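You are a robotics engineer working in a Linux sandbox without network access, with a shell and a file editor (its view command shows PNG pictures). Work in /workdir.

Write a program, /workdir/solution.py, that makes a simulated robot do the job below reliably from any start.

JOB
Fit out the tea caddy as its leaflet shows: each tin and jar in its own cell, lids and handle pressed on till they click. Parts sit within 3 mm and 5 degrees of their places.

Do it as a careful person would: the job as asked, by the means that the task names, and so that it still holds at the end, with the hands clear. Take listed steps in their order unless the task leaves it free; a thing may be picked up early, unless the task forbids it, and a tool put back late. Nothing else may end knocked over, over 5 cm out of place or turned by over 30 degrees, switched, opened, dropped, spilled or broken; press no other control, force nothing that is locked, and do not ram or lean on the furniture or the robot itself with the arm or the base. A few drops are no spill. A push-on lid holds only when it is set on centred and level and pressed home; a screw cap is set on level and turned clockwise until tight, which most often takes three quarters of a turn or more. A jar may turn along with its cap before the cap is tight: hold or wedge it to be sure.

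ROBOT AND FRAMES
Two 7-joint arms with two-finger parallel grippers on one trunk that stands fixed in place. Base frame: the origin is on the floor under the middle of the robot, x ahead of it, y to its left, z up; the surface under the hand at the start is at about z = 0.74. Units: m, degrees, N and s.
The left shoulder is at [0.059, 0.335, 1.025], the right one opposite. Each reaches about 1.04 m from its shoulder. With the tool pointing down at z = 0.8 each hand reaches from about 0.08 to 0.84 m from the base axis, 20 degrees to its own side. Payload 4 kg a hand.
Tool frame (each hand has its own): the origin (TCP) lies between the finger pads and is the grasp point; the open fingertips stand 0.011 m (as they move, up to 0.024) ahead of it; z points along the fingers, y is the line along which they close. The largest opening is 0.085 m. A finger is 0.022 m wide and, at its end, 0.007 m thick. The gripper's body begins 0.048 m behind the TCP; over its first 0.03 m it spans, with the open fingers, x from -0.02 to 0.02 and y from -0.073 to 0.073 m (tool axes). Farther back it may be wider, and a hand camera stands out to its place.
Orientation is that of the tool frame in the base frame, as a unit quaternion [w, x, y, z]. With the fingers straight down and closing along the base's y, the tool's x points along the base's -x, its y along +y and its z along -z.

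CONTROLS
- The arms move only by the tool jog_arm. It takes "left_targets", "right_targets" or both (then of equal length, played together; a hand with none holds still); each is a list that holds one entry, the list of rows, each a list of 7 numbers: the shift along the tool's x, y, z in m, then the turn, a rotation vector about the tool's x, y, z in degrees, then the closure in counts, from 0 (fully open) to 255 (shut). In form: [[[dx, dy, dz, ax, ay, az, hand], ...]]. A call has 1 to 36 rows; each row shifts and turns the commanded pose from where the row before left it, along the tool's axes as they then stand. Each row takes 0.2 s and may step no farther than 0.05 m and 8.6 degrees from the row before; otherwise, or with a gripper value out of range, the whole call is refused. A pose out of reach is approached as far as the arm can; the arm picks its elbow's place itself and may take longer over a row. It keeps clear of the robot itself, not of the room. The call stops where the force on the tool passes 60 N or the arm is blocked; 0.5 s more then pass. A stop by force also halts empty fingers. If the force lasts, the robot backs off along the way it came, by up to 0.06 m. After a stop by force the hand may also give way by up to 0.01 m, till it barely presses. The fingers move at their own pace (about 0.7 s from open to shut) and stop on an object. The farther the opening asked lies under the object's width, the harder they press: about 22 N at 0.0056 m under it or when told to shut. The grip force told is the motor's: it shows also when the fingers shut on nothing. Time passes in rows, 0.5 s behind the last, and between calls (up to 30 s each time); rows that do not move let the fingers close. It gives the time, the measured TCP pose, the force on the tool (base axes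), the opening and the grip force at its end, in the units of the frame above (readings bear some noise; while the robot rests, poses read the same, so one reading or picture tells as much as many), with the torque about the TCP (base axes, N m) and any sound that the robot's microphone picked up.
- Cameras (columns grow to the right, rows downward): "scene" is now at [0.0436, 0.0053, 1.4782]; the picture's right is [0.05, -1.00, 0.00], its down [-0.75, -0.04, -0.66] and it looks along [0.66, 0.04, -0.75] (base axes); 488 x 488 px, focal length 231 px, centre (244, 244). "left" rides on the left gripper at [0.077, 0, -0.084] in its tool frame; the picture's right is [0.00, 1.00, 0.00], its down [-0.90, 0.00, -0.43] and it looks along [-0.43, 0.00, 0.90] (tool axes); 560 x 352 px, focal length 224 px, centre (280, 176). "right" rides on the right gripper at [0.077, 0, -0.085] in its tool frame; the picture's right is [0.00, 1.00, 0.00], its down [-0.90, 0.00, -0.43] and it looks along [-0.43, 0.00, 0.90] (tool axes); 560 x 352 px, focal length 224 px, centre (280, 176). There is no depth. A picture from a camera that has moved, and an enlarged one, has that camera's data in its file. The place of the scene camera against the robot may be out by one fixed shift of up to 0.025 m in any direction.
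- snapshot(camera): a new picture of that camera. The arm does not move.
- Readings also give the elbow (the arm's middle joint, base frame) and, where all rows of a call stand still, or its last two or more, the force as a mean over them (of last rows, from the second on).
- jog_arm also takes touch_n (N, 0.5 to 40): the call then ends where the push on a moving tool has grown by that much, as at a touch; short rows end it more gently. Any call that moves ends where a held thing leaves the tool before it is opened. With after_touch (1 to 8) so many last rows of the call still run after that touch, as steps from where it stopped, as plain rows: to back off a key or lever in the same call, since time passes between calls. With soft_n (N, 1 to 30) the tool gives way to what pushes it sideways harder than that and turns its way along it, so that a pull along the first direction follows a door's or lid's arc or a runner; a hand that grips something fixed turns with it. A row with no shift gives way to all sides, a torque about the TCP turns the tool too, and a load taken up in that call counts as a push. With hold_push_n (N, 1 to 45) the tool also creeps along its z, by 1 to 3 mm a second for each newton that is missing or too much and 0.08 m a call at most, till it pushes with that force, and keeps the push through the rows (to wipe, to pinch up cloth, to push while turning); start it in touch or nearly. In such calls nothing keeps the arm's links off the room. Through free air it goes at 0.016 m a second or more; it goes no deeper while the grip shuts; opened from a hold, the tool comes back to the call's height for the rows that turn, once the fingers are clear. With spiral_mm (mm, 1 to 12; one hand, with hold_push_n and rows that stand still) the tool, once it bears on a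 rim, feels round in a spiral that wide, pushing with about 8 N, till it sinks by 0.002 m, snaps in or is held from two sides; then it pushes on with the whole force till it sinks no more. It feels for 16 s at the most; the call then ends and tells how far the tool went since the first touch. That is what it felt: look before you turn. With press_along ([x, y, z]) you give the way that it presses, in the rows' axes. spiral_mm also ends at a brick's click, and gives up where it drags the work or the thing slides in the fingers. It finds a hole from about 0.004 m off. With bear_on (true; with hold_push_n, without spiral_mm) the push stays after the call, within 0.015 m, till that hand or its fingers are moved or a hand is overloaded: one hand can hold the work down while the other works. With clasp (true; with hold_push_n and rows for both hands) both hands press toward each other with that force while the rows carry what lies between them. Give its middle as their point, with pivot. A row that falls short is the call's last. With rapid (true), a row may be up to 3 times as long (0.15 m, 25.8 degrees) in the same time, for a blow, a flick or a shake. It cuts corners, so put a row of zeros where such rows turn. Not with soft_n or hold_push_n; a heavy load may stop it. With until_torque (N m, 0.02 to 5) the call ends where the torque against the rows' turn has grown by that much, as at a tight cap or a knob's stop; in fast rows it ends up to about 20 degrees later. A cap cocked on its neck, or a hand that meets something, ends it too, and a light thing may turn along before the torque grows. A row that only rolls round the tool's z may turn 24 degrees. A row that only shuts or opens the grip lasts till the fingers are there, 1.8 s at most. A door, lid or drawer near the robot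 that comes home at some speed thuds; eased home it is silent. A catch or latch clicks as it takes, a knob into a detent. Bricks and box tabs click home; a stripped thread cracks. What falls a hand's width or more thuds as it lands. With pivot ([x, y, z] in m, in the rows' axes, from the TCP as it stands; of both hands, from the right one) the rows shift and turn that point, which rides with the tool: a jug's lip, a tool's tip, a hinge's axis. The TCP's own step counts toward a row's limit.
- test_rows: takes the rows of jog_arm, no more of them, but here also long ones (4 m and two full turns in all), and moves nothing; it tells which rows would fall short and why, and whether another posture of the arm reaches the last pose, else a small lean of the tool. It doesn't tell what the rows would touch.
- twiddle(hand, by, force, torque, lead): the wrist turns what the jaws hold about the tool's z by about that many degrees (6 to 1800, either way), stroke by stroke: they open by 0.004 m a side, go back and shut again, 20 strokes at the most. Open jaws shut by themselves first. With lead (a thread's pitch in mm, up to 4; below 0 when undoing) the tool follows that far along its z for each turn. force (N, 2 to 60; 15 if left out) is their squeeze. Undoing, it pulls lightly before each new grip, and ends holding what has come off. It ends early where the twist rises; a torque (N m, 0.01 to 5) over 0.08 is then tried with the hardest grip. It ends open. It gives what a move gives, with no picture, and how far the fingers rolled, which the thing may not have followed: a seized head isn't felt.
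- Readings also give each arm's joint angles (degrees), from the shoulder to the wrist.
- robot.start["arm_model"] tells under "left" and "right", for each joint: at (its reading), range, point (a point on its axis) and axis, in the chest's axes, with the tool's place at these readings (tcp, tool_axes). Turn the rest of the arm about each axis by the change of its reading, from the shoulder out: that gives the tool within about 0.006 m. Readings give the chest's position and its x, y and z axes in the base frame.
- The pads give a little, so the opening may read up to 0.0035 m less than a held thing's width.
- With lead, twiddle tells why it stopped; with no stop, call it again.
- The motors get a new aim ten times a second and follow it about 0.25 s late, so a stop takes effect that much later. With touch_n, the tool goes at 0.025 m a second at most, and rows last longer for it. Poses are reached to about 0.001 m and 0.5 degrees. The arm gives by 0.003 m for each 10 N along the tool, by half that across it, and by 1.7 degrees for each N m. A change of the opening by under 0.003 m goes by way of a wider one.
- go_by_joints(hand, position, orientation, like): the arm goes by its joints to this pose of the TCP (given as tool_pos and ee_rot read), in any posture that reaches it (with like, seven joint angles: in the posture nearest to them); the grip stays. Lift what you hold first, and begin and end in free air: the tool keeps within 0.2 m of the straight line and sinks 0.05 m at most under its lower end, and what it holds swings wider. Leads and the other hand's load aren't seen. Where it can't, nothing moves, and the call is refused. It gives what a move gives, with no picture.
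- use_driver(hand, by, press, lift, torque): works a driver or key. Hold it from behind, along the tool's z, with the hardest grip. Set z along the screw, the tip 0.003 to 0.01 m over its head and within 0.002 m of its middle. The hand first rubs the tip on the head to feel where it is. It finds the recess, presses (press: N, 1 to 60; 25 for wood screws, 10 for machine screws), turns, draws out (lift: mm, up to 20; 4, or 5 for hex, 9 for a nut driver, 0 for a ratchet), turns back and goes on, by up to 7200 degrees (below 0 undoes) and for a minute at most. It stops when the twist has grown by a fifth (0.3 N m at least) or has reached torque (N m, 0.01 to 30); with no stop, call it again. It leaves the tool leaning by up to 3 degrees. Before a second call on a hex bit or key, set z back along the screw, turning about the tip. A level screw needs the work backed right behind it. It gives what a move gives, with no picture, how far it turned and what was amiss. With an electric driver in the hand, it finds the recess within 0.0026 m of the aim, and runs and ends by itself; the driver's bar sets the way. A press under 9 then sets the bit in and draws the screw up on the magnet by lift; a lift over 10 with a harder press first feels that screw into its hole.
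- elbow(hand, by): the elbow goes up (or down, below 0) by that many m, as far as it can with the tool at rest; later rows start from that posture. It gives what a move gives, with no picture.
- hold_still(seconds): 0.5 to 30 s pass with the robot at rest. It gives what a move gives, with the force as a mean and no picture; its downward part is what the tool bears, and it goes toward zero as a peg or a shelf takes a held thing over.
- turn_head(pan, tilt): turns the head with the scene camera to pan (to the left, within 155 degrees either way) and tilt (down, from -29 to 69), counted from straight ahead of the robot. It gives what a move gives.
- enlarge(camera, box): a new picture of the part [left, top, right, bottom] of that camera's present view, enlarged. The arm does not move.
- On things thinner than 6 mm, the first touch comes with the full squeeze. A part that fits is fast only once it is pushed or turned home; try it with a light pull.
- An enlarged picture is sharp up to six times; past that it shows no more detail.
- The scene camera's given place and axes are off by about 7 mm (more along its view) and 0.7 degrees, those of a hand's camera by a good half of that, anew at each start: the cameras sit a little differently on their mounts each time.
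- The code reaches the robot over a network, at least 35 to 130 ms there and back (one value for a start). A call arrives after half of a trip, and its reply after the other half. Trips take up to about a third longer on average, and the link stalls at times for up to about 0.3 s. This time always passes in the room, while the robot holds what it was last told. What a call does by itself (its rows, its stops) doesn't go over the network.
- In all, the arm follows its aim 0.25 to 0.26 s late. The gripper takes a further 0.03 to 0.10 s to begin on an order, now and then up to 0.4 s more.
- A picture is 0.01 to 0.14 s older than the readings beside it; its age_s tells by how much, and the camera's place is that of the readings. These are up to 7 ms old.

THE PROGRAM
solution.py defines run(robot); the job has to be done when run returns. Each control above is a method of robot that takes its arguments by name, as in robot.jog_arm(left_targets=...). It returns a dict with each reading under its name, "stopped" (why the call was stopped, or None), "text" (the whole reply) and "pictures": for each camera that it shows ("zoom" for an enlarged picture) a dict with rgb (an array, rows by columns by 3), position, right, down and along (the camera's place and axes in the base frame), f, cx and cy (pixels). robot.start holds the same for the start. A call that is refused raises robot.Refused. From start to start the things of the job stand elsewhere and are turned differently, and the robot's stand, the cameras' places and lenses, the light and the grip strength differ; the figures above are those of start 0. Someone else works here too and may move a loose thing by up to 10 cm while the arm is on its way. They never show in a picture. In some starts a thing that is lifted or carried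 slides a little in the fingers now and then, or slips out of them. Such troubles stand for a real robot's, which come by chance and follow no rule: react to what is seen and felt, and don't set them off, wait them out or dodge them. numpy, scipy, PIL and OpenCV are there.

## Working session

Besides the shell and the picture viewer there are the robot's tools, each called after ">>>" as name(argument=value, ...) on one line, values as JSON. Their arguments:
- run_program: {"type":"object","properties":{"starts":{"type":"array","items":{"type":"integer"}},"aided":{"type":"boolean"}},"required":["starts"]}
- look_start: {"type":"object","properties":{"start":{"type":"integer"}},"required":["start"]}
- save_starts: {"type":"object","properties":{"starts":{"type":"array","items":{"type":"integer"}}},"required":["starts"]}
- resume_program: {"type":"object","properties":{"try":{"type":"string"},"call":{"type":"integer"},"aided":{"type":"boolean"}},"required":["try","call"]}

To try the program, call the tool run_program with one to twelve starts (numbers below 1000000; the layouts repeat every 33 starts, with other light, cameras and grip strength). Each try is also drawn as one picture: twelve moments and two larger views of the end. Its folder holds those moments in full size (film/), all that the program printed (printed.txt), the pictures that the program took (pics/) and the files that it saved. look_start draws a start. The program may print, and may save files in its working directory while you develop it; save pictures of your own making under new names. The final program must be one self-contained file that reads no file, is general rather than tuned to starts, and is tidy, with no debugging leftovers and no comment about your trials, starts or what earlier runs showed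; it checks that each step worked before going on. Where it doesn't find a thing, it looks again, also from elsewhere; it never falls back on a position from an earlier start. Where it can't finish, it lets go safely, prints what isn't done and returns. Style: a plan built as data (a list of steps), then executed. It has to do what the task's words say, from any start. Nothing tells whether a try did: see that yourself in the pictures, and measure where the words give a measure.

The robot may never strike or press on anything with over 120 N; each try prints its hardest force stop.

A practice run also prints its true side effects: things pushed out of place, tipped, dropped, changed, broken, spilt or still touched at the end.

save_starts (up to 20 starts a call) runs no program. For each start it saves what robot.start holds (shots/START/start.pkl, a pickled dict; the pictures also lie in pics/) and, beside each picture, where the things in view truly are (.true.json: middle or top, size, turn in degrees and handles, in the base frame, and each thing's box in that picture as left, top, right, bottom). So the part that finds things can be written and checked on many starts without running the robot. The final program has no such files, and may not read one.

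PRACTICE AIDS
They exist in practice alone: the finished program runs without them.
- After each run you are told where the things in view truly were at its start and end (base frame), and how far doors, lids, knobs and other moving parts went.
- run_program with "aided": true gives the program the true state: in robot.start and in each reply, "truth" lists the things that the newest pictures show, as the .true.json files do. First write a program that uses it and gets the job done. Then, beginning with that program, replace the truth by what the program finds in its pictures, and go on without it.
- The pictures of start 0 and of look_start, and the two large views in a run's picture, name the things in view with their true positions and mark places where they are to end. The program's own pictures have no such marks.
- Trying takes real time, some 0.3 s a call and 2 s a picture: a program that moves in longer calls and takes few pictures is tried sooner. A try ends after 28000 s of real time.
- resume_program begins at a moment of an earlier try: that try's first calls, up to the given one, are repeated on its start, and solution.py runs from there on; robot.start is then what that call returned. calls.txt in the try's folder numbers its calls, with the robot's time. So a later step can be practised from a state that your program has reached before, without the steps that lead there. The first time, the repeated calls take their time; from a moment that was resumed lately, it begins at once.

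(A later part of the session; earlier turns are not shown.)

>>> run_program(starts=[11,12,14,15,17,18,19,21], aided=true)

```text
start 11: the program ran to its end; ended at 2971 s after 1754 calls; force stops 0; side effects: none; picture: runs/018_start11/film.png
truly, at the start (base frame, m): tea caddy middle [0.455, 0.06, 0.761], turned -5.0 degrees; short divider middle [0.605, 0.42, 0.766], turned 0.0 degrees; short divider middle [0.605, 0.36, 0.766], turned 0.0 degrees; short divider middle [0.605, 0.3, 0.766], turned 0.0 degrees; long divider middle [0.699, 0.36, 0.766], turned -90.0 degrees; black tea tin middle [0.626, -0.078, 0.782], turned -70.0 degrees; green tea tin middle [0.666, 0.042, 0.782], turned 87.0 degrees; mint tea tin middle [0.359, -0.263, 0.782], turned -13.0 degrees; lemon tea tin middle [0.76, -0.479, 0.782], turned -102.0 degrees; coffee jar middle [0.909, -0.269, 0.776], turned 63.0 degrees; cocoa jar middle [0.401, -0.492, 0.776], turned 41.0 degrees; sugar jar middle [0.735, -0.209, 0.781], turned 164.0 degrees; honey jar middle [0.713, -0.085, 0.776], turned -109.0 degrees; tin lid middle [0.447, -0.298, 0.748], turned 13.0 degrees; tin lid middle [0.829, -0.228, 0.748], turned 77.0 degrees; tin lid middle [0.449, -0.119, 0.748], turned -18.0 degrees
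truly, at the end (base frame, m): tea caddy middle [0.455, 0.06, 0.761], turned -5.0 degrees; short divider middle [0.606, 0.396, 0.763], turned 3.0 degrees; short divider middle [0.455, 0.061, 0.77], turned -95.0 degrees; short divider middle [0.395, 0.064, 0.77], turned -95.0 degrees; long divider middle [0.699, 0.359, 0.766], turned -90.0 degrees; black tea tin middle [0.368, 0.097, 0.792], turned -34.0 degrees; green tea tin middle [0.427, 0.092, 0.792], turned 81.0 degrees; mint tea tin middle [0.459, -0.154, 0.78], turned 19.0 degrees; lemon tea tin middle [0.544, 0.081, 0.792], turned -107.0 degrees; coffee jar middle [0.959, -0.422, 0.764], turned -64.0 degrees; cocoa jar middle [0.421, 0.032, 0.786], turned 171.0 degrees; sugar jar middle [0.483, 0.028, 0.786], turned 159.0 degrees; honey jar middle [0.749, -0.114, 0.773], turned -176.0 degrees; tin lid middle [0.427, 0.092, 0.83], turned 101.0 degrees; tin lid middle [0.544, 0.081, 0.83], turned 130.0 degrees; tin lid middle [0.458, -0.15, 0.748], turned -30.0 degrees

start 12: the program ran to its end; ended at 4150 s after 2592 calls; force stops 0; side effects: caddy jar0 broken; picture: runs/018_start12/film.png
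truly, at the start (base frame, m): tea caddy middle [0.447, 0.111, 0.761], turned 34.0 degrees; short divider middle [0.605, 0.47, 0.766], turned 0.0 degrees; short divider middle [0.605, 0.41, 0.766], turned 0.0 degrees; short divider middle [0.605, 0.35, 0.766], turned 0.0 degrees; long divider middle [0.699, 0.41, 0.766], turned -90.0 degrees; black tea tin middle [0.883, -0.268, 0.782], turned 127.0 degrees; green tea tin middle [0.723, -0.022, 0.782], turned 176.0 degrees; mint tea tin middle [0.718, -0.268, 0.787], turned 18.0 degrees; lemon tea tin middle [0.627, -0.108, 0.787], turned -61.0 degrees; coffee jar middle [0.378, -0.262, 0.776], turned -38.0 degrees; cocoa jar middle [0.427, -0.123, 0.776], turned -18.0 degrees; sugar jar middle [0.712, 0.112, 0.776], turned 38.0 degrees; honey jar middle [0.64, -0.256, 0.781], turned -90.0 degrees; tin lid middle [0.669, 0.207, 0.748], turned -101.0 degrees; tin lid middle [0.648, 0.027, 0.748], turned 85.0 degrees; tin lid middle [0.839, -0.166, 0.748], turned -70.0 degrees
truly, at the end (base frame, m): tea caddy middle [0.445, 0.108, 0.761], turned 34.0 degrees; short divider middle [0.593, 0.469, 0.766], turned 1.0 degrees; short divider middle [0.494, 0.141, 0.77], turned 124.0 degrees; short divider middle [0.449, 0.066, 0.752], turned 34.0 degrees; long divider middle [0.445, 0.108, 0.77], turned 34.0 degrees; black tea tin middle [0.355, 0.083, 0.792], turned -133.0 degrees; green tea tin middle [0.403, 0.115, 0.792], turned 162.0 degrees; mint tea tin middle [0.451, 0.149, 0.792], turned -96.0 degrees; lemon tea tin middle [0.5, 0.181, 0.792], turned -28.0 degrees; cocoa jar middle [0.684, 0.037, 0.765], turned -121.0 degrees; sugar jar middle [0.529, 0.021, 0.776], turned 14.0 degrees; honey jar middle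 [0.534, 0.133, 0.786], turned -72.0 degrees; tin lid middle [0.403, 0.115, 0.83], turned -41.0 degrees; tin lid middle [0.355, 0.083, 0.83], turned 70.0 degrees; tin lid middle [0.451, 0.149, 0.83], turned -117.0 degrees; tin lid middle [0.5, 0.181, 0.83], turned 98.0 degrees

start 14: the program ran to its end; ended at 2262 s after 1701 calls; force stops 0; side effects: none; picture: runs/018_start14/film.png
truly, at the start (base frame, m): tea caddy middle [0.534, 0.079, 0.761], turned 167.0 degrees; short divider middle [0.605, 0.47, 0.766], turned 0.0 degrees; short divider middle [0.605, 0.41, 0.766], turned 0.0 degrees; short divider middle [0.605, 0.35, 0.766], turned 0.0 degrees; long divider middle [0.699, 0.41, 0.766], turned -90.0 degrees; black tea tin middle [0.705, -0.408, 0.782], turned 68.0 degrees; green tea tin middle [0.595, -0.447, 0.782], turned 163.0 degrees; mint tea tin middle [0.821, -0.375, 0.782], turned 28.0 degrees; lemon tea tin middle [0.834, -0.276, 0.782], turned -90.0 degrees; coffee jar middle [0.386, -0.161, 0.776], turned -53.0 degrees; cocoa jar middle [0.473, -0.175, 0.776], turned 59.0 degrees; sugar jar middle [0.402, -0.077, 0.776], turned 59.0 degrees; honey jar middle [0.71, -0.28, 0.781], turned -106.0 degrees; tin lid middle [0.56, -0.112, 0.753], turned 90.0 degrees; tin lid middle [0.706, -0.186, 0.753], turned -91.0 degrees; tin lid middle [0.439, -0.338, 0.748], turned -178.0 degrees
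truly, at the end (base frame, m): tea caddy middle [0.534, 0.079, 0.761], turned 168.0 degrees; short divider middle [0.535, 0.08, 0.77], turned -102.0 degrees; short divider middle [0.592, 0.067, 0.77], turned -102.0 degrees; short divider middle [0.598, 0.295, 0.751], turned -13.0 degrees; long divider middle [0.534, 0.08, 0.77], turned 168.0 degrees; black tea tin middle [0.691, -0.02, 0.782], turned -161.0 degrees; green tea tin middle [0.558, 0.044, 0.792], turned -156.0 degrees; mint tea tin middle [0.5, 0.056, 0.792], turned 45.0 degrees; lemon tea tin middle [0.442, 0.069, 0.792], turned -140.0 degrees; coffee jar middle [0.627, 0.089, 0.786], turned 79.0 degrees; cocoa jar middle [0.57, 0.102, 0.786], turned 47.0 degrees; sugar jar middle [0.511, 0.115, 0.786], turned 55.0 degrees; honey jar middle [0.454, 0.127, 0.786], turned 16.0 degrees; tin lid middle [0.45, -0.02, 0.748], turned -166.0 degrees; tin lid middle [0.706, -0.186, 0.753], turned -91.0 degrees; tin lid middle [0.439, -0.338, 0.748], turned -178.0 degrees

start 15: the program ran to its end; ended at 1622 s after 1129 calls; force stops 0; side effects: caddy handle0 was dropped, not set down; caddy jar1 was dropped, not set down; caddy tin3 was dropped, not set down; caddy jar2 was dropped, not set down; picture: runs/018_start15/film.png
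truly, at the start (base frame, m): tea caddy middle [0.647, 0.101, 0.761], turned -92.0 degrees; short divider middle [0.605, 0.47, 0.766], turned 0.0 degrees; short divider middle [0.605, 0.41, 0.766], turned 0.0 degrees; short divider middle [0.605, 0.35, 0.766], turned 0.0 degrees; long divider middle [0.699, 0.41, 0.766], turned -90.0 degrees; black tea tin middle [0.648, -0.327, 0.787], turned 64.0 degrees; green tea tin middle [0.431, -0.102, 0.782], turned -14.0 degrees; mint tea tin middle [0.522, -0.42, 0.782], turned 0.0 degrees; lemon tea tin middle [0.72, -0.184, 0.787], turned -90.0 degrees; coffee jar middle [0.359, -0.239, 0.776], turned 64.0 degrees; cocoa jar middle [0.667, -0.106, 0.781], turned 52.0 degrees; sugar jar middle [0.473, 0.034, 0.776], turned -176.0 degrees; honey jar middle [0.64, -0.256, 0.781], turned -90.0 degrees; tin lid middle [0.826, -0.168, 0.748], turned 145.0 degrees; tin lid middle [0.566, -0.15, 0.753], turned 74.0 degrees; tin lid middle [0.725, -0.299, 0.753], turned -179.0 degrees
truly, at the end (base frame, m): tea caddy middle [0.647, 0.101, 0.761], turned -92.0 degrees; short divider middle [0.647, 0.101, 0.77], turned -1.0 degrees; short divider middle [0.616, 0.312, 0.747], turned -2.0 degrees; short divider middle [0.65, 0.159, 0.77], turned -2.0 degrees; long divider middle [0.676, 0.411, 0.76], turned -91.0 degrees; black tea tin middle [0.679, 0.19, 0.792], turned 150.0 degrees; green tea tin middle [0.677, 0.131, 0.792], turned -31.0 degrees; mint tea tin middle [0.675, 0.07, 0.792], turned 140.0 degrees; lemon tea tin middle [0.674, 0.012, 0.792], turned -39.0 degrees; coffee jar middle [0.621, 0.189, 0.786], turned -111.0 degrees; cocoa jar middle [0.53, 0.14, 0.776], turned -18.0 degrees; sugar jar middle [0.617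, 0.073, 0.786], turned 8.0 degrees; honey jar middle [0.615, 0.014, 0.786], turned -62.0 degrees; tin lid middle [0.686, -0.051, 0.754], turned -118.0 degrees; tin lid middle [0.679, 0.19, 0.83], turned 57.0 degrees; tin lid middle [0.675, 0.07, 0.83], turned -136.0 degrees

start 17: the program ran to its end; ended at 474 s after 525 calls; force stops 0; side effects: none; picture: runs/018_start17/film.png
truly, at the start (base frame, m): tea caddy middle [0.58, 0.095, 0.761], turned -90.0 degrees; short divider middle [0.605, 0.47, 0.766], turned 0.0 degrees; short divider middle [0.605, 0.41, 0.766], turned 0.0 degrees; short divider middle [0.605, 0.35, 0.766], turned 0.0 degrees; long divider middle [0.699, 0.41, 0.766], turned -90.0 degrees; black tea tin middle [0.72, -0.256, 0.787], turned -90.0 degrees; green tea tin middle [0.569, -0.25, 0.787], turned -71.0 degrees; mint tea tin middle [0.842, -0.179, 0.782], turned 32.0 degrees; lemon tea tin middle [0.707, 0.176, 0.782], turned -77.0 degrees; coffee jar middle [0.463, -0.354, 0.776], turned 150.0 degrees; cocoa jar middle [0.551, -0.155, 0.781], turned 10.0 degrees; sugar jar middle [0.674, -0.16, 0.781], turned 79.0 degrees; honey jar middle [0.441, -0.098, 0.776], turned -160.0 degrees; tin lid middle [0.452, -0.27, 0.748], turned 72.0 degrees; tin lid middle [0.681, -0.436, 0.748], turned 98.0 degrees; tin lid middle [0.599, -0.414, 0.748], turned -80.0 degrees
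truly, at the end (base frame, m): tea caddy middle [0.366, 0.401, 0.761], turned -91.0 degrees; short divider middle [0.605, 0.47, 0.766], turned 0.0 degrees; short divider middle [0.595, 0.273, 0.753], turned -24.0 degrees; short divider middle [0.367, 0.46, 0.77], turned 0.0 degrees; long divider middle [0.699, 0.41, 0.766], turned -90.0 degrees; black tea tin middle [0.72, -0.256, 0.787], turned -90.0 degrees; green tea tin middle [0.569, -0.25, 0.787], turned -71.0 degrees; mint tea tin middle [0.842, -0.179, 0.782], turned 32.0 degrees; lemon tea tin middle [0.707, 0.176, 0.782], turned -77.0 degrees; coffee jar middle [0.463, -0.354, 0.776], turned 150.0 degrees; cocoa jar middle [0.551, -0.155, 0.781], turned 10.0 degrees; sugar jar middle [0.674, -0.16, 0.781], turned 79.0 degrees; honey jar middle [0.441, -0.098, 0.776], turned -160.0 degrees; tin lid middle [0.452, -0.27, 0.748], turned 72.0 degrees; tin lid middle [0.681, -0.436, 0.748], turned 98.0 degrees; tin lid middle [0.599, -0.414, 0.748], turned -80.0 degrees

start 18: the program ran to its end; ended at 1943 s after 1319 calls; force stops 0; side effects: none; picture: runs/018_start18/film.png
truly, at the start (base frame, m): tea caddy middle [0.557, 0.044, 0.761], turned -87.0 degrees; short divider middle [0.605, 0.42, 0.766], turned 0.0 degrees; short divider middle [0.605, 0.36, 0.766], turned 0.0 degrees; short divider middle [0.605, 0.3, 0.766], turned 0.0 degrees; long divider middle [0.699, 0.36, 0.766], turned -90.0 degrees; black tea tin middle [0.846, -0.336, 0.782], turned -68.0 degrees; green tea tin middle [0.702, -0.045, 0.782], turned 70.0 degrees; mint tea tin middle [0.639, -0.216, 0.787], turned 166.0 degrees; lemon tea tin middle [0.827, -0.427, 0.782], turned 54.0 degrees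; coffee jar middle [0.574, -0.378, 0.781], turned -176.0 degrees; cocoa jar middle [0.881, -0.221, 0.776], turned 13.0 degrees; sugar jar middle [0.355, -0.433, 0.776], turned -4.0 degrees; honey jar middle [0.623, -0.314, 0.781], turned 176.0 degrees; tin lid middle [0.459, -0.152, 0.748], turned 78.0 degrees; tin lid middle [0.559, -0.173, 0.753], turned -168.0 degrees; tin lid middle [0.536, -0.496, 0.748], turned 110.0 degrees
truly, at the end (base frame, m): tea caddy middle [0.557, 0.081, 0.761], turned -87.0 degrees; short divider middle [0.6, 0.335, 0.763], turned -1.0 degrees; short divider middle [0.557, 0.08, 0.77], turned 3.0 degrees; short divider middle [0.553, 0.14, 0.77], turned 3.0 degrees; long divider middle [0.557, 0.081, 0.77], turned 93.0 degrees; black tea tin middle [0.581, 0.171, 0.792], turned -36.0 degrees; green tea tin middle [0.584, 0.113, 0.792], turned 30.0 degrees; mint tea tin middle [0.588, 0.053, 0.792], turned -138.0 degrees; lemon tea tin middle [0.964, -0.257, 0.764], turned -160.0 degrees; coffee jar middle [0.522, 0.167, 0.786], turned -157.0 degrees; cocoa jar middle [0.526, 0.108, 0.786], turned -58.0 degrees; sugar jar middle [0.529, 0.05, 0.786], turned 56.0 degrees; honey jar middle [0.533, -0.011, 0.786], turned 45.0 degrees; tin lid middle [0.581, 0.171, 0.83], turned 114.0 degrees; tin lid middle [0.58, -0.03, 0.794], turned 168.0 degrees; tin lid middle [0.588, 0.053, 0.83], turned -143.0 degrees

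start 19: the program ran to its end; ended at 1323 s after 950 calls; force stops 0; side effects: none; picture: runs/018_start19/film.png
truly, at the start (base frame, m): tea caddy middle [0.569, 0.094, 0.761], turned -10.0 degrees; short divider middle [0.605, 0.42, 0.766], turned 0.0 degrees; short divider middle [0.605, 0.36, 0.766], turned 0.0 degrees; short divider middle [0.605, 0.3, 0.766], turned 0.0 degrees; long divider middle [0.699, 0.36, 0.766], turned -90.0 degrees; black tea tin middle [0.437, -0.218, 0.782], turned -59.0 degrees; green tea tin middle [0.583, -0.151, 0.787], turned -126.0 degrees; mint tea tin middle [0.823, -0.237, 0.782], turned -27.0 degrees; lemon tea tin middle [0.925, -0.296, 0.782], turned -167.0 degrees; coffee jar middle [0.81, -0.465, 0.776], turned -48.0 degrees; cocoa jar middle [0.64, -0.234, 0.781], turned -90.0 degrees; sugar jar middle [0.683, -0.053, 0.776], turned -37.0 degrees; honey jar middle [0.537, -0.478, 0.776], turned 103.0 degrees; tin lid middle [0.362, -0.322, 0.748], turned 110.0 degrees; tin lid middle [0.437, -0.352, 0.748], turned -2.0 degrees; tin lid middle [0.656, -0.483, 0.748], turned 4.0 degrees
truly, at the end (base frame, m): tea caddy middle [0.569, 0.094, 0.761], turned -10.0 degrees; short divider middle [0.569, 0.094, 0.77], turned -100.0 degrees; short divider middle [0.51, 0.105, 0.77], turned -100.0 degrees; short divider middle [0.626, 0.084, 0.77], turned 80.0 degrees; long divider middle [0.675, 0.364, 0.76], turned -90.0 degrees; black tea tin middle [0.487, 0.138, 0.792], turned -167.0 degrees; green tea tin middle [0.545, 0.129, 0.792], turned -140.0 degrees; mint tea tin middle [0.57, -0.018, 0.782], turned -177.0 degrees; lemon tea tin middle [0.659, 0.108, 0.792], turned -74.0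 degrees; coffee jar middle [0.476, 0.082, 0.786], turned -149.0 degrees; cocoa jar middle [0.535, 0.071, 0.786], turned -71.0 degrees; sugar jar middle [0.592, 0.06, 0.786], turned -75.0 degrees; honey jar middle [0.65, 0.049, 0.786], turned 108.0 degrees; tin lid middle [0.487, 0.138, 0.83], turned -178.0 degrees; tin lid middle [0.659, 0.108, 0.83], turned 13.0 degrees; tin lid middle [0.656, -0.483, 0.748], turned 4.0 degrees

start 21: the program ran to its end; ended at 1535 s after 1152 calls; force stops 0; side effects: none; picture: runs/018_start21/film.png
truly, at the start (base frame, m): tea caddy middle [0.514, 0.121, 0.761], turned -11.0 degrees; short divider middle [0.605, 0.47, 0.766], turned 0.0 degrees; short divider middle [0.605, 0.41, 0.766], turned 0.0 degrees; short divider middle [0.605, 0.35, 0.766], turned 0.0 degrees; long divider middle [0.699, 0.41, 0.766], turned -90.0 degrees; black tea tin middle [0.597, -0.329, 0.787], turned -40.0 degrees; green tea tin middle [0.72, -0.112, 0.787], turned -90.0 degrees; mint tea tin middle [0.863, -0.19, 0.782], turned -64.0 degrees; lemon tea tin middle [0.555, -0.141, 0.787], turned -98.0 degrees; coffee jar middle [0.629, -0.424, 0.776], turned -146.0 degrees; cocoa jar middle [0.37, -0.324, 0.776], turned 157.0 degrees; sugar jar middle [0.826, -0.287, 0.776], turned 129.0 degrees; honey jar middle [0.827, -0.416, 0.776], turned -90.0 degrees; tin lid middle [0.459, -0.109, 0.748], turned -70.0 degrees; tin lid middle [0.638, -0.102, 0.753], turned 142.0 degrees; tin lid middle [0.641, -0.206, 0.753], turned -126.0 degrees
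truly, at the end (base frame, m): tea caddy middle [0.514, 0.121, 0.761], turned -11.0 degrees; short divider middle [0.594, 0.261, 0.753], turned -69.0 degrees; short divider middle [0.572, 0.109, 0.77], turned -101.0 degrees; short divider middle [0.456, 0.132, 0.77], turned -101.0 degrees; long divider middle [0.514, 0.121, 0.77], turned -11.0 degrees; black tea tin middle [0.432, 0.167, 0.792], turned 10.0 degrees; green tea tin middle [0.491, 0.156, 0.792], turned -101.0 degrees; mint tea tin middle [0.974, -0.179, 0.764], turned 2.0 degrees; lemon tea tin middle [0.608, 0.131, 0.792], turned -83.0 degrees; coffee jar middle [0.422, 0.109, 0.786], turned -70.0 degrees; cocoa jar middle [0.596, 0.074, 0.786], turned -102.0 degrees; sugar jar middle [0.61, -0.055, 0.772], turned 179.0 degrees; honey jar middle [0.537, 0.087, 0.786], turned -161.0 degrees; tin lid middle [0.432, 0.167, 0.83], turned -32.0 degrees; tin lid middle [0.491, 0.156, 0.83], turned 70.0 degrees; tin lid middle [0.608, 0.131, 0.83], turned -47.0 degrees
```

```bash
cd /workdir; ls; wc -l src/*.py dev/*.py; cat mk.sh st.sh sl.sh
```

```text
dev
exp
ft.py
holds.py
lib.py
log.txt
mk.sh
mont.py
pics
res.py
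runs
shots
show.py
sl.sh
solution.py
src
st.sh
start0
sub.py
t1.py
t10.py
t11.py
t12.py
t13.py
t14.py
t15.py
t16.py
t17.py
t18.py
t19.py
t2.py
t3.py
t4.py
t5.py
t6.py
t7.py
t8.py
t9.py
tab.py
tr.py
v
     9 src/00_head.py
   169 src/10_geometry.py
   157 src/20_things.py
   305 src/30_vision.py
   231 src/40_robot.py
   417 src/50_world.py
   241 src/60_grasps.py
   128 src/65_hands.py
   206 src/70_steps.py
     1 dev/_cfg.py
    49 dev/drop.py
   115 dev/rec.py
    36 dev/x1.py
    19 dev/x2.py
  2083 total
#!/bin/sh
cd /workdir; cat src/*.py dev/rec.py $@ > solution.py; python -c "import ast;ast.parse(open('solution.py').read())"; python -m pyflakes solution.py 2>/dev/null | head
#!/bin/sh
# st.sh runprefix : short status of runs
for d in runs/$1*; do echo "## $d: $(grep -c '== STEP' $d/log.txt) steps, $(grep '== END' $d/log.txt)"; awk '/== STEP/{s=$3} /PRINT|Traceback|Error/{print "  [" s "] " substr($0,1,150)}' $d/log.txt | uniq -c | head -${2:-12}; done
#!/bin/sh
# sl.sh run from to : log lines between steps
awk -v a="== STEP $2 " -v b="== STEP $3 " 'index($0,a){p=1} index($0,b){p=0} p' runs/$1/log.txt | grep -v -E "^[0-9]+ (enlarge|snapshot)" | sed -e 's/: the force on the tool changed by as mu.*/TOUCH/' -e "s/{'touch_n': \([0-9]*\)}/t\1/" -e "s/{'hold_push_n': \([0-9]*\)}/push\1/" -e 's/d)TOUCH/TOUCH/' -e 's/, / /g' -e 's/  */ /g' | cut -c1-${4:-150}
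```

```bash
cd /workdir; cat src/00_head.py src/10_geometry.py src/20_things.py
```

```text
import itertools
from collections import Counter
from dataclasses import dataclass, replace
from functools import lru_cache

import cv2
import numpy as np
from numpy.linalg import inv, norm
from scipy.spatial.transform import Rotation

# ---------------------------------------------------------------- geometry
# Poses are 4 x 4 matrices in the base frame, lengths are in m and angles in degrees.

UP = np.array([0.0, 0.0, 1.0])
FINGERS_DOWN = np.diag([1.0, -1.0, -1.0])


def pose(position=(0, 0, 0), rotation=np.eye(3)):
    matrix = np.eye(4)
    matrix[:3, :3], matrix[:3, 3] = rotation, position
    return matrix


def turn(x=0.0, y=0.0, z=0.0):
    """The rotation matrix of a rotation vector."""
    return cv2.Rodrigues(np.radians([x, y, z]))[0]


def turn_vector(rotation):
    return Rotation.from_matrix(rotation[:3, :3]).as_rotvec(degrees=True)


def upright(position, yaw=0.0):
    return pose(position, turn(z=yaw))


def shifted(frame, shift):
    return pose(frame[:3, 3] + shift, frame[:3, :3])


def apply(frame, points):
    return np.asarray(points, float) @ frame[:3, :3].T + frame[:3, 3]


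def unit(vectors):
    return vectors / np.maximum(norm(vectors, axis=-1, keepdims=True), 1e-12)


def wrap(angle):
    return (angle + 180.0) % 360.0 - 180.0


def bearing(vector):
    return np.degrees(np.arctan2(vector[1], vector[0]))


def swing(start, end):
    """The rotation vector of the shortest turn from one direction to another."""
    axis = np.cross(start, end)
    return unit(axis) * np.degrees(np.arctan2(norm(axis), np.dot(start, end)))


def lean(frame):
    """How far the frame's z axis is from the vertical."""
    return norm(swing(UP, frame[:3, 2]))


def tool_axes(heading, pitch=0.0, roll=0.0):
    """Fingers down with the camera's side toward `heading`; a pitch swings the tips to that side."""
    return turn(z=heading) @ FINGERS_DOWN @ turn(x=roll) @ turn(y=pitch)


def heading_and_swing(frame):
    tilt = swing(-UP, frame[:3, 2])
    return bearing(turn(*tilt).T @ frame[:3, 0]), tilt


def axes_along(direction):
    return turn(*swing(UP, unit(direction))) if unit(direction)[2] > -0.999 else FINGERS_DOWN


def spread(start, end, spacing, least=2):
    return np.linspace(start, end, max(least, int(norm(np.subtract(end, start)) / spacing) + 2))


def circle(count):
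    angles = np.arange(count) * 2 * np.pi / count
    return np.stack([np.cos(angles), np.sin(angles), np.zeros(count)], 1)


def box_edges(low, high):
    corners = [np.where(pick, high, low) for pick in itertools.product((0, 1), repeat=3)]
    return [(a, b) for a, b in itertools.combinations(corners, 2) if np.count_nonzero(a != b) == 1]


def rectangle(half_x, half_y, z):
    corners = [np.array([x * half_x, y * half_y, z]) for x, y in ((1, 1), (-1, 1), (-1, -1), (1, -1))]
    return list(zip(corners, corners[1:] + corners[:1]))


class Solids:
    """A set of boxes and cylinders, for hidden lines and for clearances. Sets are joined by +."""

    def __init__(self, frames=(), halves=(), rounds=(), wire=()):
        self.frames = np.reshape(frames, (-1, 4, 4))
        self.halves = np.reshape(halves, (-1, 3))
        self.rounds = np.array(rounds, bool)
        self.wire = np.reshape(wire, (-1, 3))

    @staticmethod
    def box(corner, opposite):
        low, high = np.minimum(corner, opposite), np.maximum(corner, opposite)
        wire = np.vstack([spread(a, b, 0.008) for a, b in box_edges(low, high)])
        return Solids(pose((low + high) / 2), (high - low) / 2, [False], wire)

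    @staticmethod
    def rod(start, end, radius):
        start, end = np.array(start, float), np.array(end, float)
        frame, half = pose((start + end) / 2, axes_along(end - start)), norm(end - start) / 2
        ring = circle(max(6, int(radius * 700))) * radius
        wire = np.vstack([ring + UP * z for z in spread(-half, half, max(0.008, radius))])
        return Solids(frame, (radius, radius, half), [True], apply(frame, wire))

    def __add__(self, other):
        return join([self, other])

    def moved(self, frame):
        return Solids(frame @ self.frames, self.halves, self.rounds, apply(frame, self.wire))

    def only(self, keep):
        return Solids(self.frames[keep], self.halves[keep], self.rounds[keep])

    def bounds(self):
        extent = np.einsum("nij,nj->ni", np.abs(self.frames[:, :3, :3]), self.halves)
        return self.frames[:, :3, 3] - extent, self.frames[:, :3, 3] + extent

    def local(self, points):
        return (np.asarray(points)[None] - self.frames[:, None, :3, 3]) @ self.frames[:, :3, :3]

    def distances(self, points):
        """The signed distance of each point from each solid."""
        local = self.local(points)
        out = np.abs(local) - self.halves[:, None]
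        out[self.rounds, :, 0] = norm(local[self.rounds, :, :2], axis=2) - self.halves[self.rounds, :1]
        out[self.rounds, :, 1] = -1.0
        return norm(np.maximum(out, 0), axis=2) + np.minimum(out.max(2), 0)

    def gap(self, other, enough):
        """The least distance between the two sets, as far as it is under `enough`."""
        (low, high), (other_low, other_high) = self.bounds(), other.bounds()
        near = np.all((low[:, None] < other_high + enough) & (high[:, None] > other_low - enough), 2)
        least = enough
        for solids, wire in ((self.only(near.any(1)), other.wire), (other.only(near.any(0)), self.wire)):
            if len(solids.frames):
                low, high = solids.bounds()
                close = wire[np.all((wire > low.min(0) - enough) & (wire < high.max(0) + enough), 1)]
                least = min(least, solids.distances(close).min(initial=enough))
        return least

    def hide(self, eye, points, grow=0.0):
        """Which of the points are out of the eye's sight."""
        origin = self.local([eye])
        ray = self.local(points) - origin
        ray[np.abs(ray) < 1e-9] = 1e-9
        halves = np.maximum(self.halves + grow, 1e-5)[:, None]
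        middle, span = -origin / ray, halves / np.abs(ray)
        enter, leave = middle - span, middle + span
        square = (ray[..., :2] ** 2).sum(2)
        middle = -(ray * origin)[..., :2].sum(2) / square
        inside = middle ** 2 - ((origin[..., :2] ** 2).sum(2) - halves[..., 0] ** 2) / square
        span = np.sign(inside) * np.sqrt(np.abs(inside))
        enter[self.rounds, :, 0], leave[self.rounds, :, 0] = (middle - span)[self.rounds], (middle + span)[self.rounds]
        enter, leave = enter.max(2), leave.min(2)
        return ((enter < leave) & (enter < 1) & (leave > 0)).any(0)


def join(sets):
    return Solids(*map(np.concatenate, zip(*(vars(solids).values() for solids in sets))))


# ---------------------------------------------------------------- the things

TABLE = 0.740
TRAY_FLOOR, TRAY_HALF = 0.005, (0.123, 0.146)
CADDY_FLOOR, CADDY_RIM = 0.010, 0.0418
CELL_PITCH, SOCKET_X = 0.059, 0.131
HANDLE_BAR, HANDLE_PIN = 0.135, 0.019


class Kind:
    """A shape, in a frame whose origin is the middle of its foot.

    Its edges are straight lines (start, end), level rings (centre, radius) and the outlines of
    barrels (start, end, radius). Its colour shows in the bands (height, radius).
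    """

    def __init__(self, solids, lines=(), rings=(), barrels=(), bands=()):
        self.solids, self.bands = solids, bands
        self.barrels = [(np.array(start), np.array(end), radius) for start, end, radius in barrels]
        self.height = solids.wire[:, 2].max()
        self.fixed = [self.line(a, b) for a, b in lines]
        for centre, radius in rings:
            spokes = circle(max(12, int(radius * 2000)))
            self.fixed.append(np.hstack([centre + spokes * radius, np.cross(UP, spokes)]))

    @staticmethod
    def line(start, end):
        along = np.subtract(end, start)
        ends = spread(start, end, np.clip(norm(along) / 8, 0.003, 0.007))
        return np.hstack([(ends[1:] + ends[:-1]) / 2, np.tile(unit(along), (len(ends) - 1, 1))])

    def resting(self, rotation):
        """The frame in which it lies, turned like that, on the level with its middle over the origin."""
        middle = rotation @ UP * self.height / 2
        return pose((-middle[0], -middle[1], -(self.solids.wire @ rotation[2]).min()), rotation)

    def edges(self, eye):
        """Points on the edges as they are for that eye, and the edges' directions there."""
        parts = list(self.fixed)
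        for start, end, radius in self.barrels:
            aside = np.cross(unit(end - start), eye - start)
            if norm(aside) > 2 * radius:
                near = radius / norm(aside)
                toward = np.cross(unit(aside), unit(end - start))
                for side in (-1, 1):
                    out = radius * (near * toward + side * np.sqrt(1 - near ** 2) * unit(aside))
                    parts.append(self.line(start + out, end + out))
        return np.hsplit(np.vstack(parts), 2)


@dataclass(eq=False)
class Thing:
    name: str
    kind: Kind
    frame: np.ndarray

    @property
    def middle(self):
        return apply(self.frame, UP * self.kind.height / 2)

    @property
    def solids(self):
        return self.kind.solids.moved(self.frame)

    @property
    def flat(self):
        return not self.kind.bands


def turned_kind(sections, rings, plain):
    """A round thing, from its sections (foot, top, radius), its rings (height, radius) and its plain heights."""
    barrels = [(UP * foot, UP * top, radius) for foot, top, radius in sections]
    bands = [(z, radius) for z in plain for foot, top, radius in sections if foot < z < top]
    return Kind(join(Solids.rod(*barrel) for barrel in barrels), (), [(UP * z, r) for z, r in rings], barrels, bands)


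def walls(outer, inner, rim):
    ends = [Solids.box((side * inner[0], -outer[1], 0), (side * outer[0], outer[1], rim)) for side in (-1, 1)]
    return join(ends + [Solids.box((-outer[0], side * inner[1], 0), (outer[0], side * outer[1], rim)) for side in (-1, 1)])


def caddy_kind():
    outer, inner, slot = (0.124, 0.06525), (0.1155, 0.0565), (0.0031, 0.0042)
    lines = rectangle(*outer, CADDY_RIM) + rectangle(*outer, 0.0025) + rectangle(*inner, CADDY_RIM)
    lines += [(a * [1, 1, 0], a) for a, _ in rectangle(*outer, CADDY_RIM)]
    for x, side, y in itertools.product((-CELL_PITCH, 0, CELL_PITCH), (-1, 1), (-1, 1)):
        lines.append([(x + side * slot[0], y * (inner[1] + depth), CADDY_RIM) for depth in (0, slot[1])])
    sockets = [((x, 0, 0.014), (x, 0, CADDY_RIM), 0.008) for x in (-SOCKET_X, SOCKET_X)]
    rings = [(top, radius) for _, top, _ in sockets for radius in (0.008, 0.0042)]
    return Kind(walls(outer, inner, CADDY_RIM) + join(Solids.rod(*s) for s in sockets), lines, rings)


def divider_kind(length, notches, open_side):
    low, high = np.array([-length / 2, -0.0024, 0.0002]), np.array([length / 2, 0.0024, 0.0398])
    lines = box_edges(low, high)
    for x, side, y in itertools.product(notches, (-0.003, 0.003), (low[1], high[1])):
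        lines.append([(x + side, y, z) for z in (0.02, open_side)])
    return Kind(Solids.box(low, high), lines)


def handle_kind():
    bend = 0.025
    arc = [(SOCKET_X - bend + bend * np.sin(a), 0, HANDLE_BAR - bend + bend * np.cos(a))
           for a in np.linspace(0, np.pi / 2, 5)]
    way = [(0.05, 0, HANDLE_BAR), *arc, (SOCKET_X, 0, HANDLE_PIN + 0.004), (SOCKET_X, 0, HANDLE_PIN), (SOCKET_X, 0, 0)]
    radii = [0.004] * 6 + [0.0067, 0.0038]
    barrels = [((-0.042, 0, HANDLE_BAR), (0.042, 0, HANDLE_BAR), 0.0102)]
    for side in (-1, 1):
        points = np.multiply(way, (side, 1, 1))
        barrels += [*zip(points, points[1:], radii), ((side * 0.042, 0, HANDLE_BAR), points[0], 0.009)]
    rings = [((x, 0, HANDLE_PIN + 0.002), 0.0067) for x in (-SOCKET_X, SOCKET_X)]
    return Kind(join(Solids.rod(*barrel) for barrel in barrels), rings=rings, barrels=barrels)


def tray_kind():
    return Kind(walls(TRAY_HALF, np.subtract(TRAY_HALF, 0.007), 0.011), rectangle(*TRAY_HALF, 0.011))


def leaflet_kind():
    """A board that leans back on its stand, with its printed plan; the origin lies under its upper edge."""
    face = pose((-0.0715, 0, 0.133), turn(y=-61.7))
    lines = rectangle(0.1505, 0.21, 0) + [np.add(side, (-0.1052, -0.1, 0)) for side in rectangle(0.0348, 0.0654, 0)]
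    board = Solids.box((-0.15, -0.21, 0), (0.15, 0.21, -0.004)).moved(face)
    return Kind(board + Solids.box((-0.14, -0.21, 0), (0.07, 0.21, 0.002)), [apply(face, line) for line in lines])


CADDY, HANDLE, TRAY, LEAFLET = caddy_kind(), handle_kind(), tray_kind(), leaflet_kind()
CADDY_BOTTOM = Solids.box((-0.124, -0.065, 0), (0.124, 0.065, CADDY_FLOOR)).only([0])
TRAY_BOTTOM = Solids.box((*np.negative(TRAY_HALF), 0), (*TRAY_HALF, TRAY_FLOOR)).only([0])
SHORT_DIVIDER = divider_kind(0.120, [0], 0.04)
LONG_DIVIDER = divider_kind(0.238, [-CELL_PITCH, 0, CELL_PITCH], 0)
TIN_BODY, TIN_PLAIN = (0, 0.0713, 0.0243), (0.01, 0.016, 0.022, 0.028, 0.034, 0.047, 0.053, 0.059)
TIN = turned_kind([TIN_BODY, (0.0713, 0.083, 0.0226)], [(0.0015, 0.0243), (0.0723, 0.0226), (0.083, 0.0207)], TIN_PLAIN)
LIDDED_TIN = turned_kind([TIN_BODY, (0.072, 0.0872, 0.0251)], [(0.0015, 0.0243), (0.072, 0.0251), (0.0872, 0.0246)], TIN_PLAIN)
JAR = turned_kind([(0, 0.054, 0.0243), (0.054, 0.0715, 0.0211)],
                  [(0.0014, 0.0243), (0.0572, 0.0211), (0.0713, 0.0208), (0.0718, 0.0136)],
                  (0.01, 0.015, 0.02, 0.058, 0.062, 0.066))
LID = turned_kind([(0, 0.0152, 0.0251)], [(0, 0.0251), (0.0152, 0.0246)], (0.005, 0.008, 0.011, 0.014))

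# The rack holds the handle and, in slots before it, the dividers. It is given in the standing handle's frame.
RACK_TOP = 0.0175
RACK = Kind(Solids.box((-0.128, 0.027, 0), (0.128, 0.055, RACK_TOP)) + Solids.box((-0.082, 0.07, 0), (0.082, 0.2, RACK_TOP))
            + join(Solids.rod((x, 0, 0), (x, 0, 0.02), 0.01) for x in (-SOCKET_X, SOCKET_X)))
RACK_PLACES = [("handle", HANDLE, pose()), ("long divider", LONG_DIVIDER, upright((0, 0.041, 0.001)))] + [
    ("short divider", SHORT_DIVIDER, upright((x, 0.135, 0.001), 90)) for x in (-0.06, 0, 0.06)]

# The ways in which a thing may come to rest after a fall, other than those in which it is put out.
FALLEN = {TIN: [turn(y=90)], LIDDED_TIN: [turn(y=90)], JAR: [turn(y=90)], LID: [turn(x=180), turn(y=90)],
          SHORT_DIVIDER: [turn(x=90), turn()], LONG_DIVIDER: [turn(x=90), turn()], HANDLE: [turn(x=88)]}

# The colours of the round things, as shares of the trays' white.
COLOURS = {"black tea": (TIN, (0.59, 0.2, 0.15)), "green tea": (TIN, (0.23, 0.36, 0.2)),
           "mint tea": (TIN, (0.22, 0.49, 0.51)), "lemon tea": (TIN, (0.69, 0.54, 0.14)),
           "coffee": (JAR, (0.32, 0.24, 0.18)), "cocoa": (JAR, (0.37, 0.25, 0.43)),
           "sugar": (JAR, (0.79, 0.78, 0.8)), "honey": (JAR, (0.76, 0.47, 0.18)), "lid": (LID, (0.54, 0.37, 0.12))}
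```

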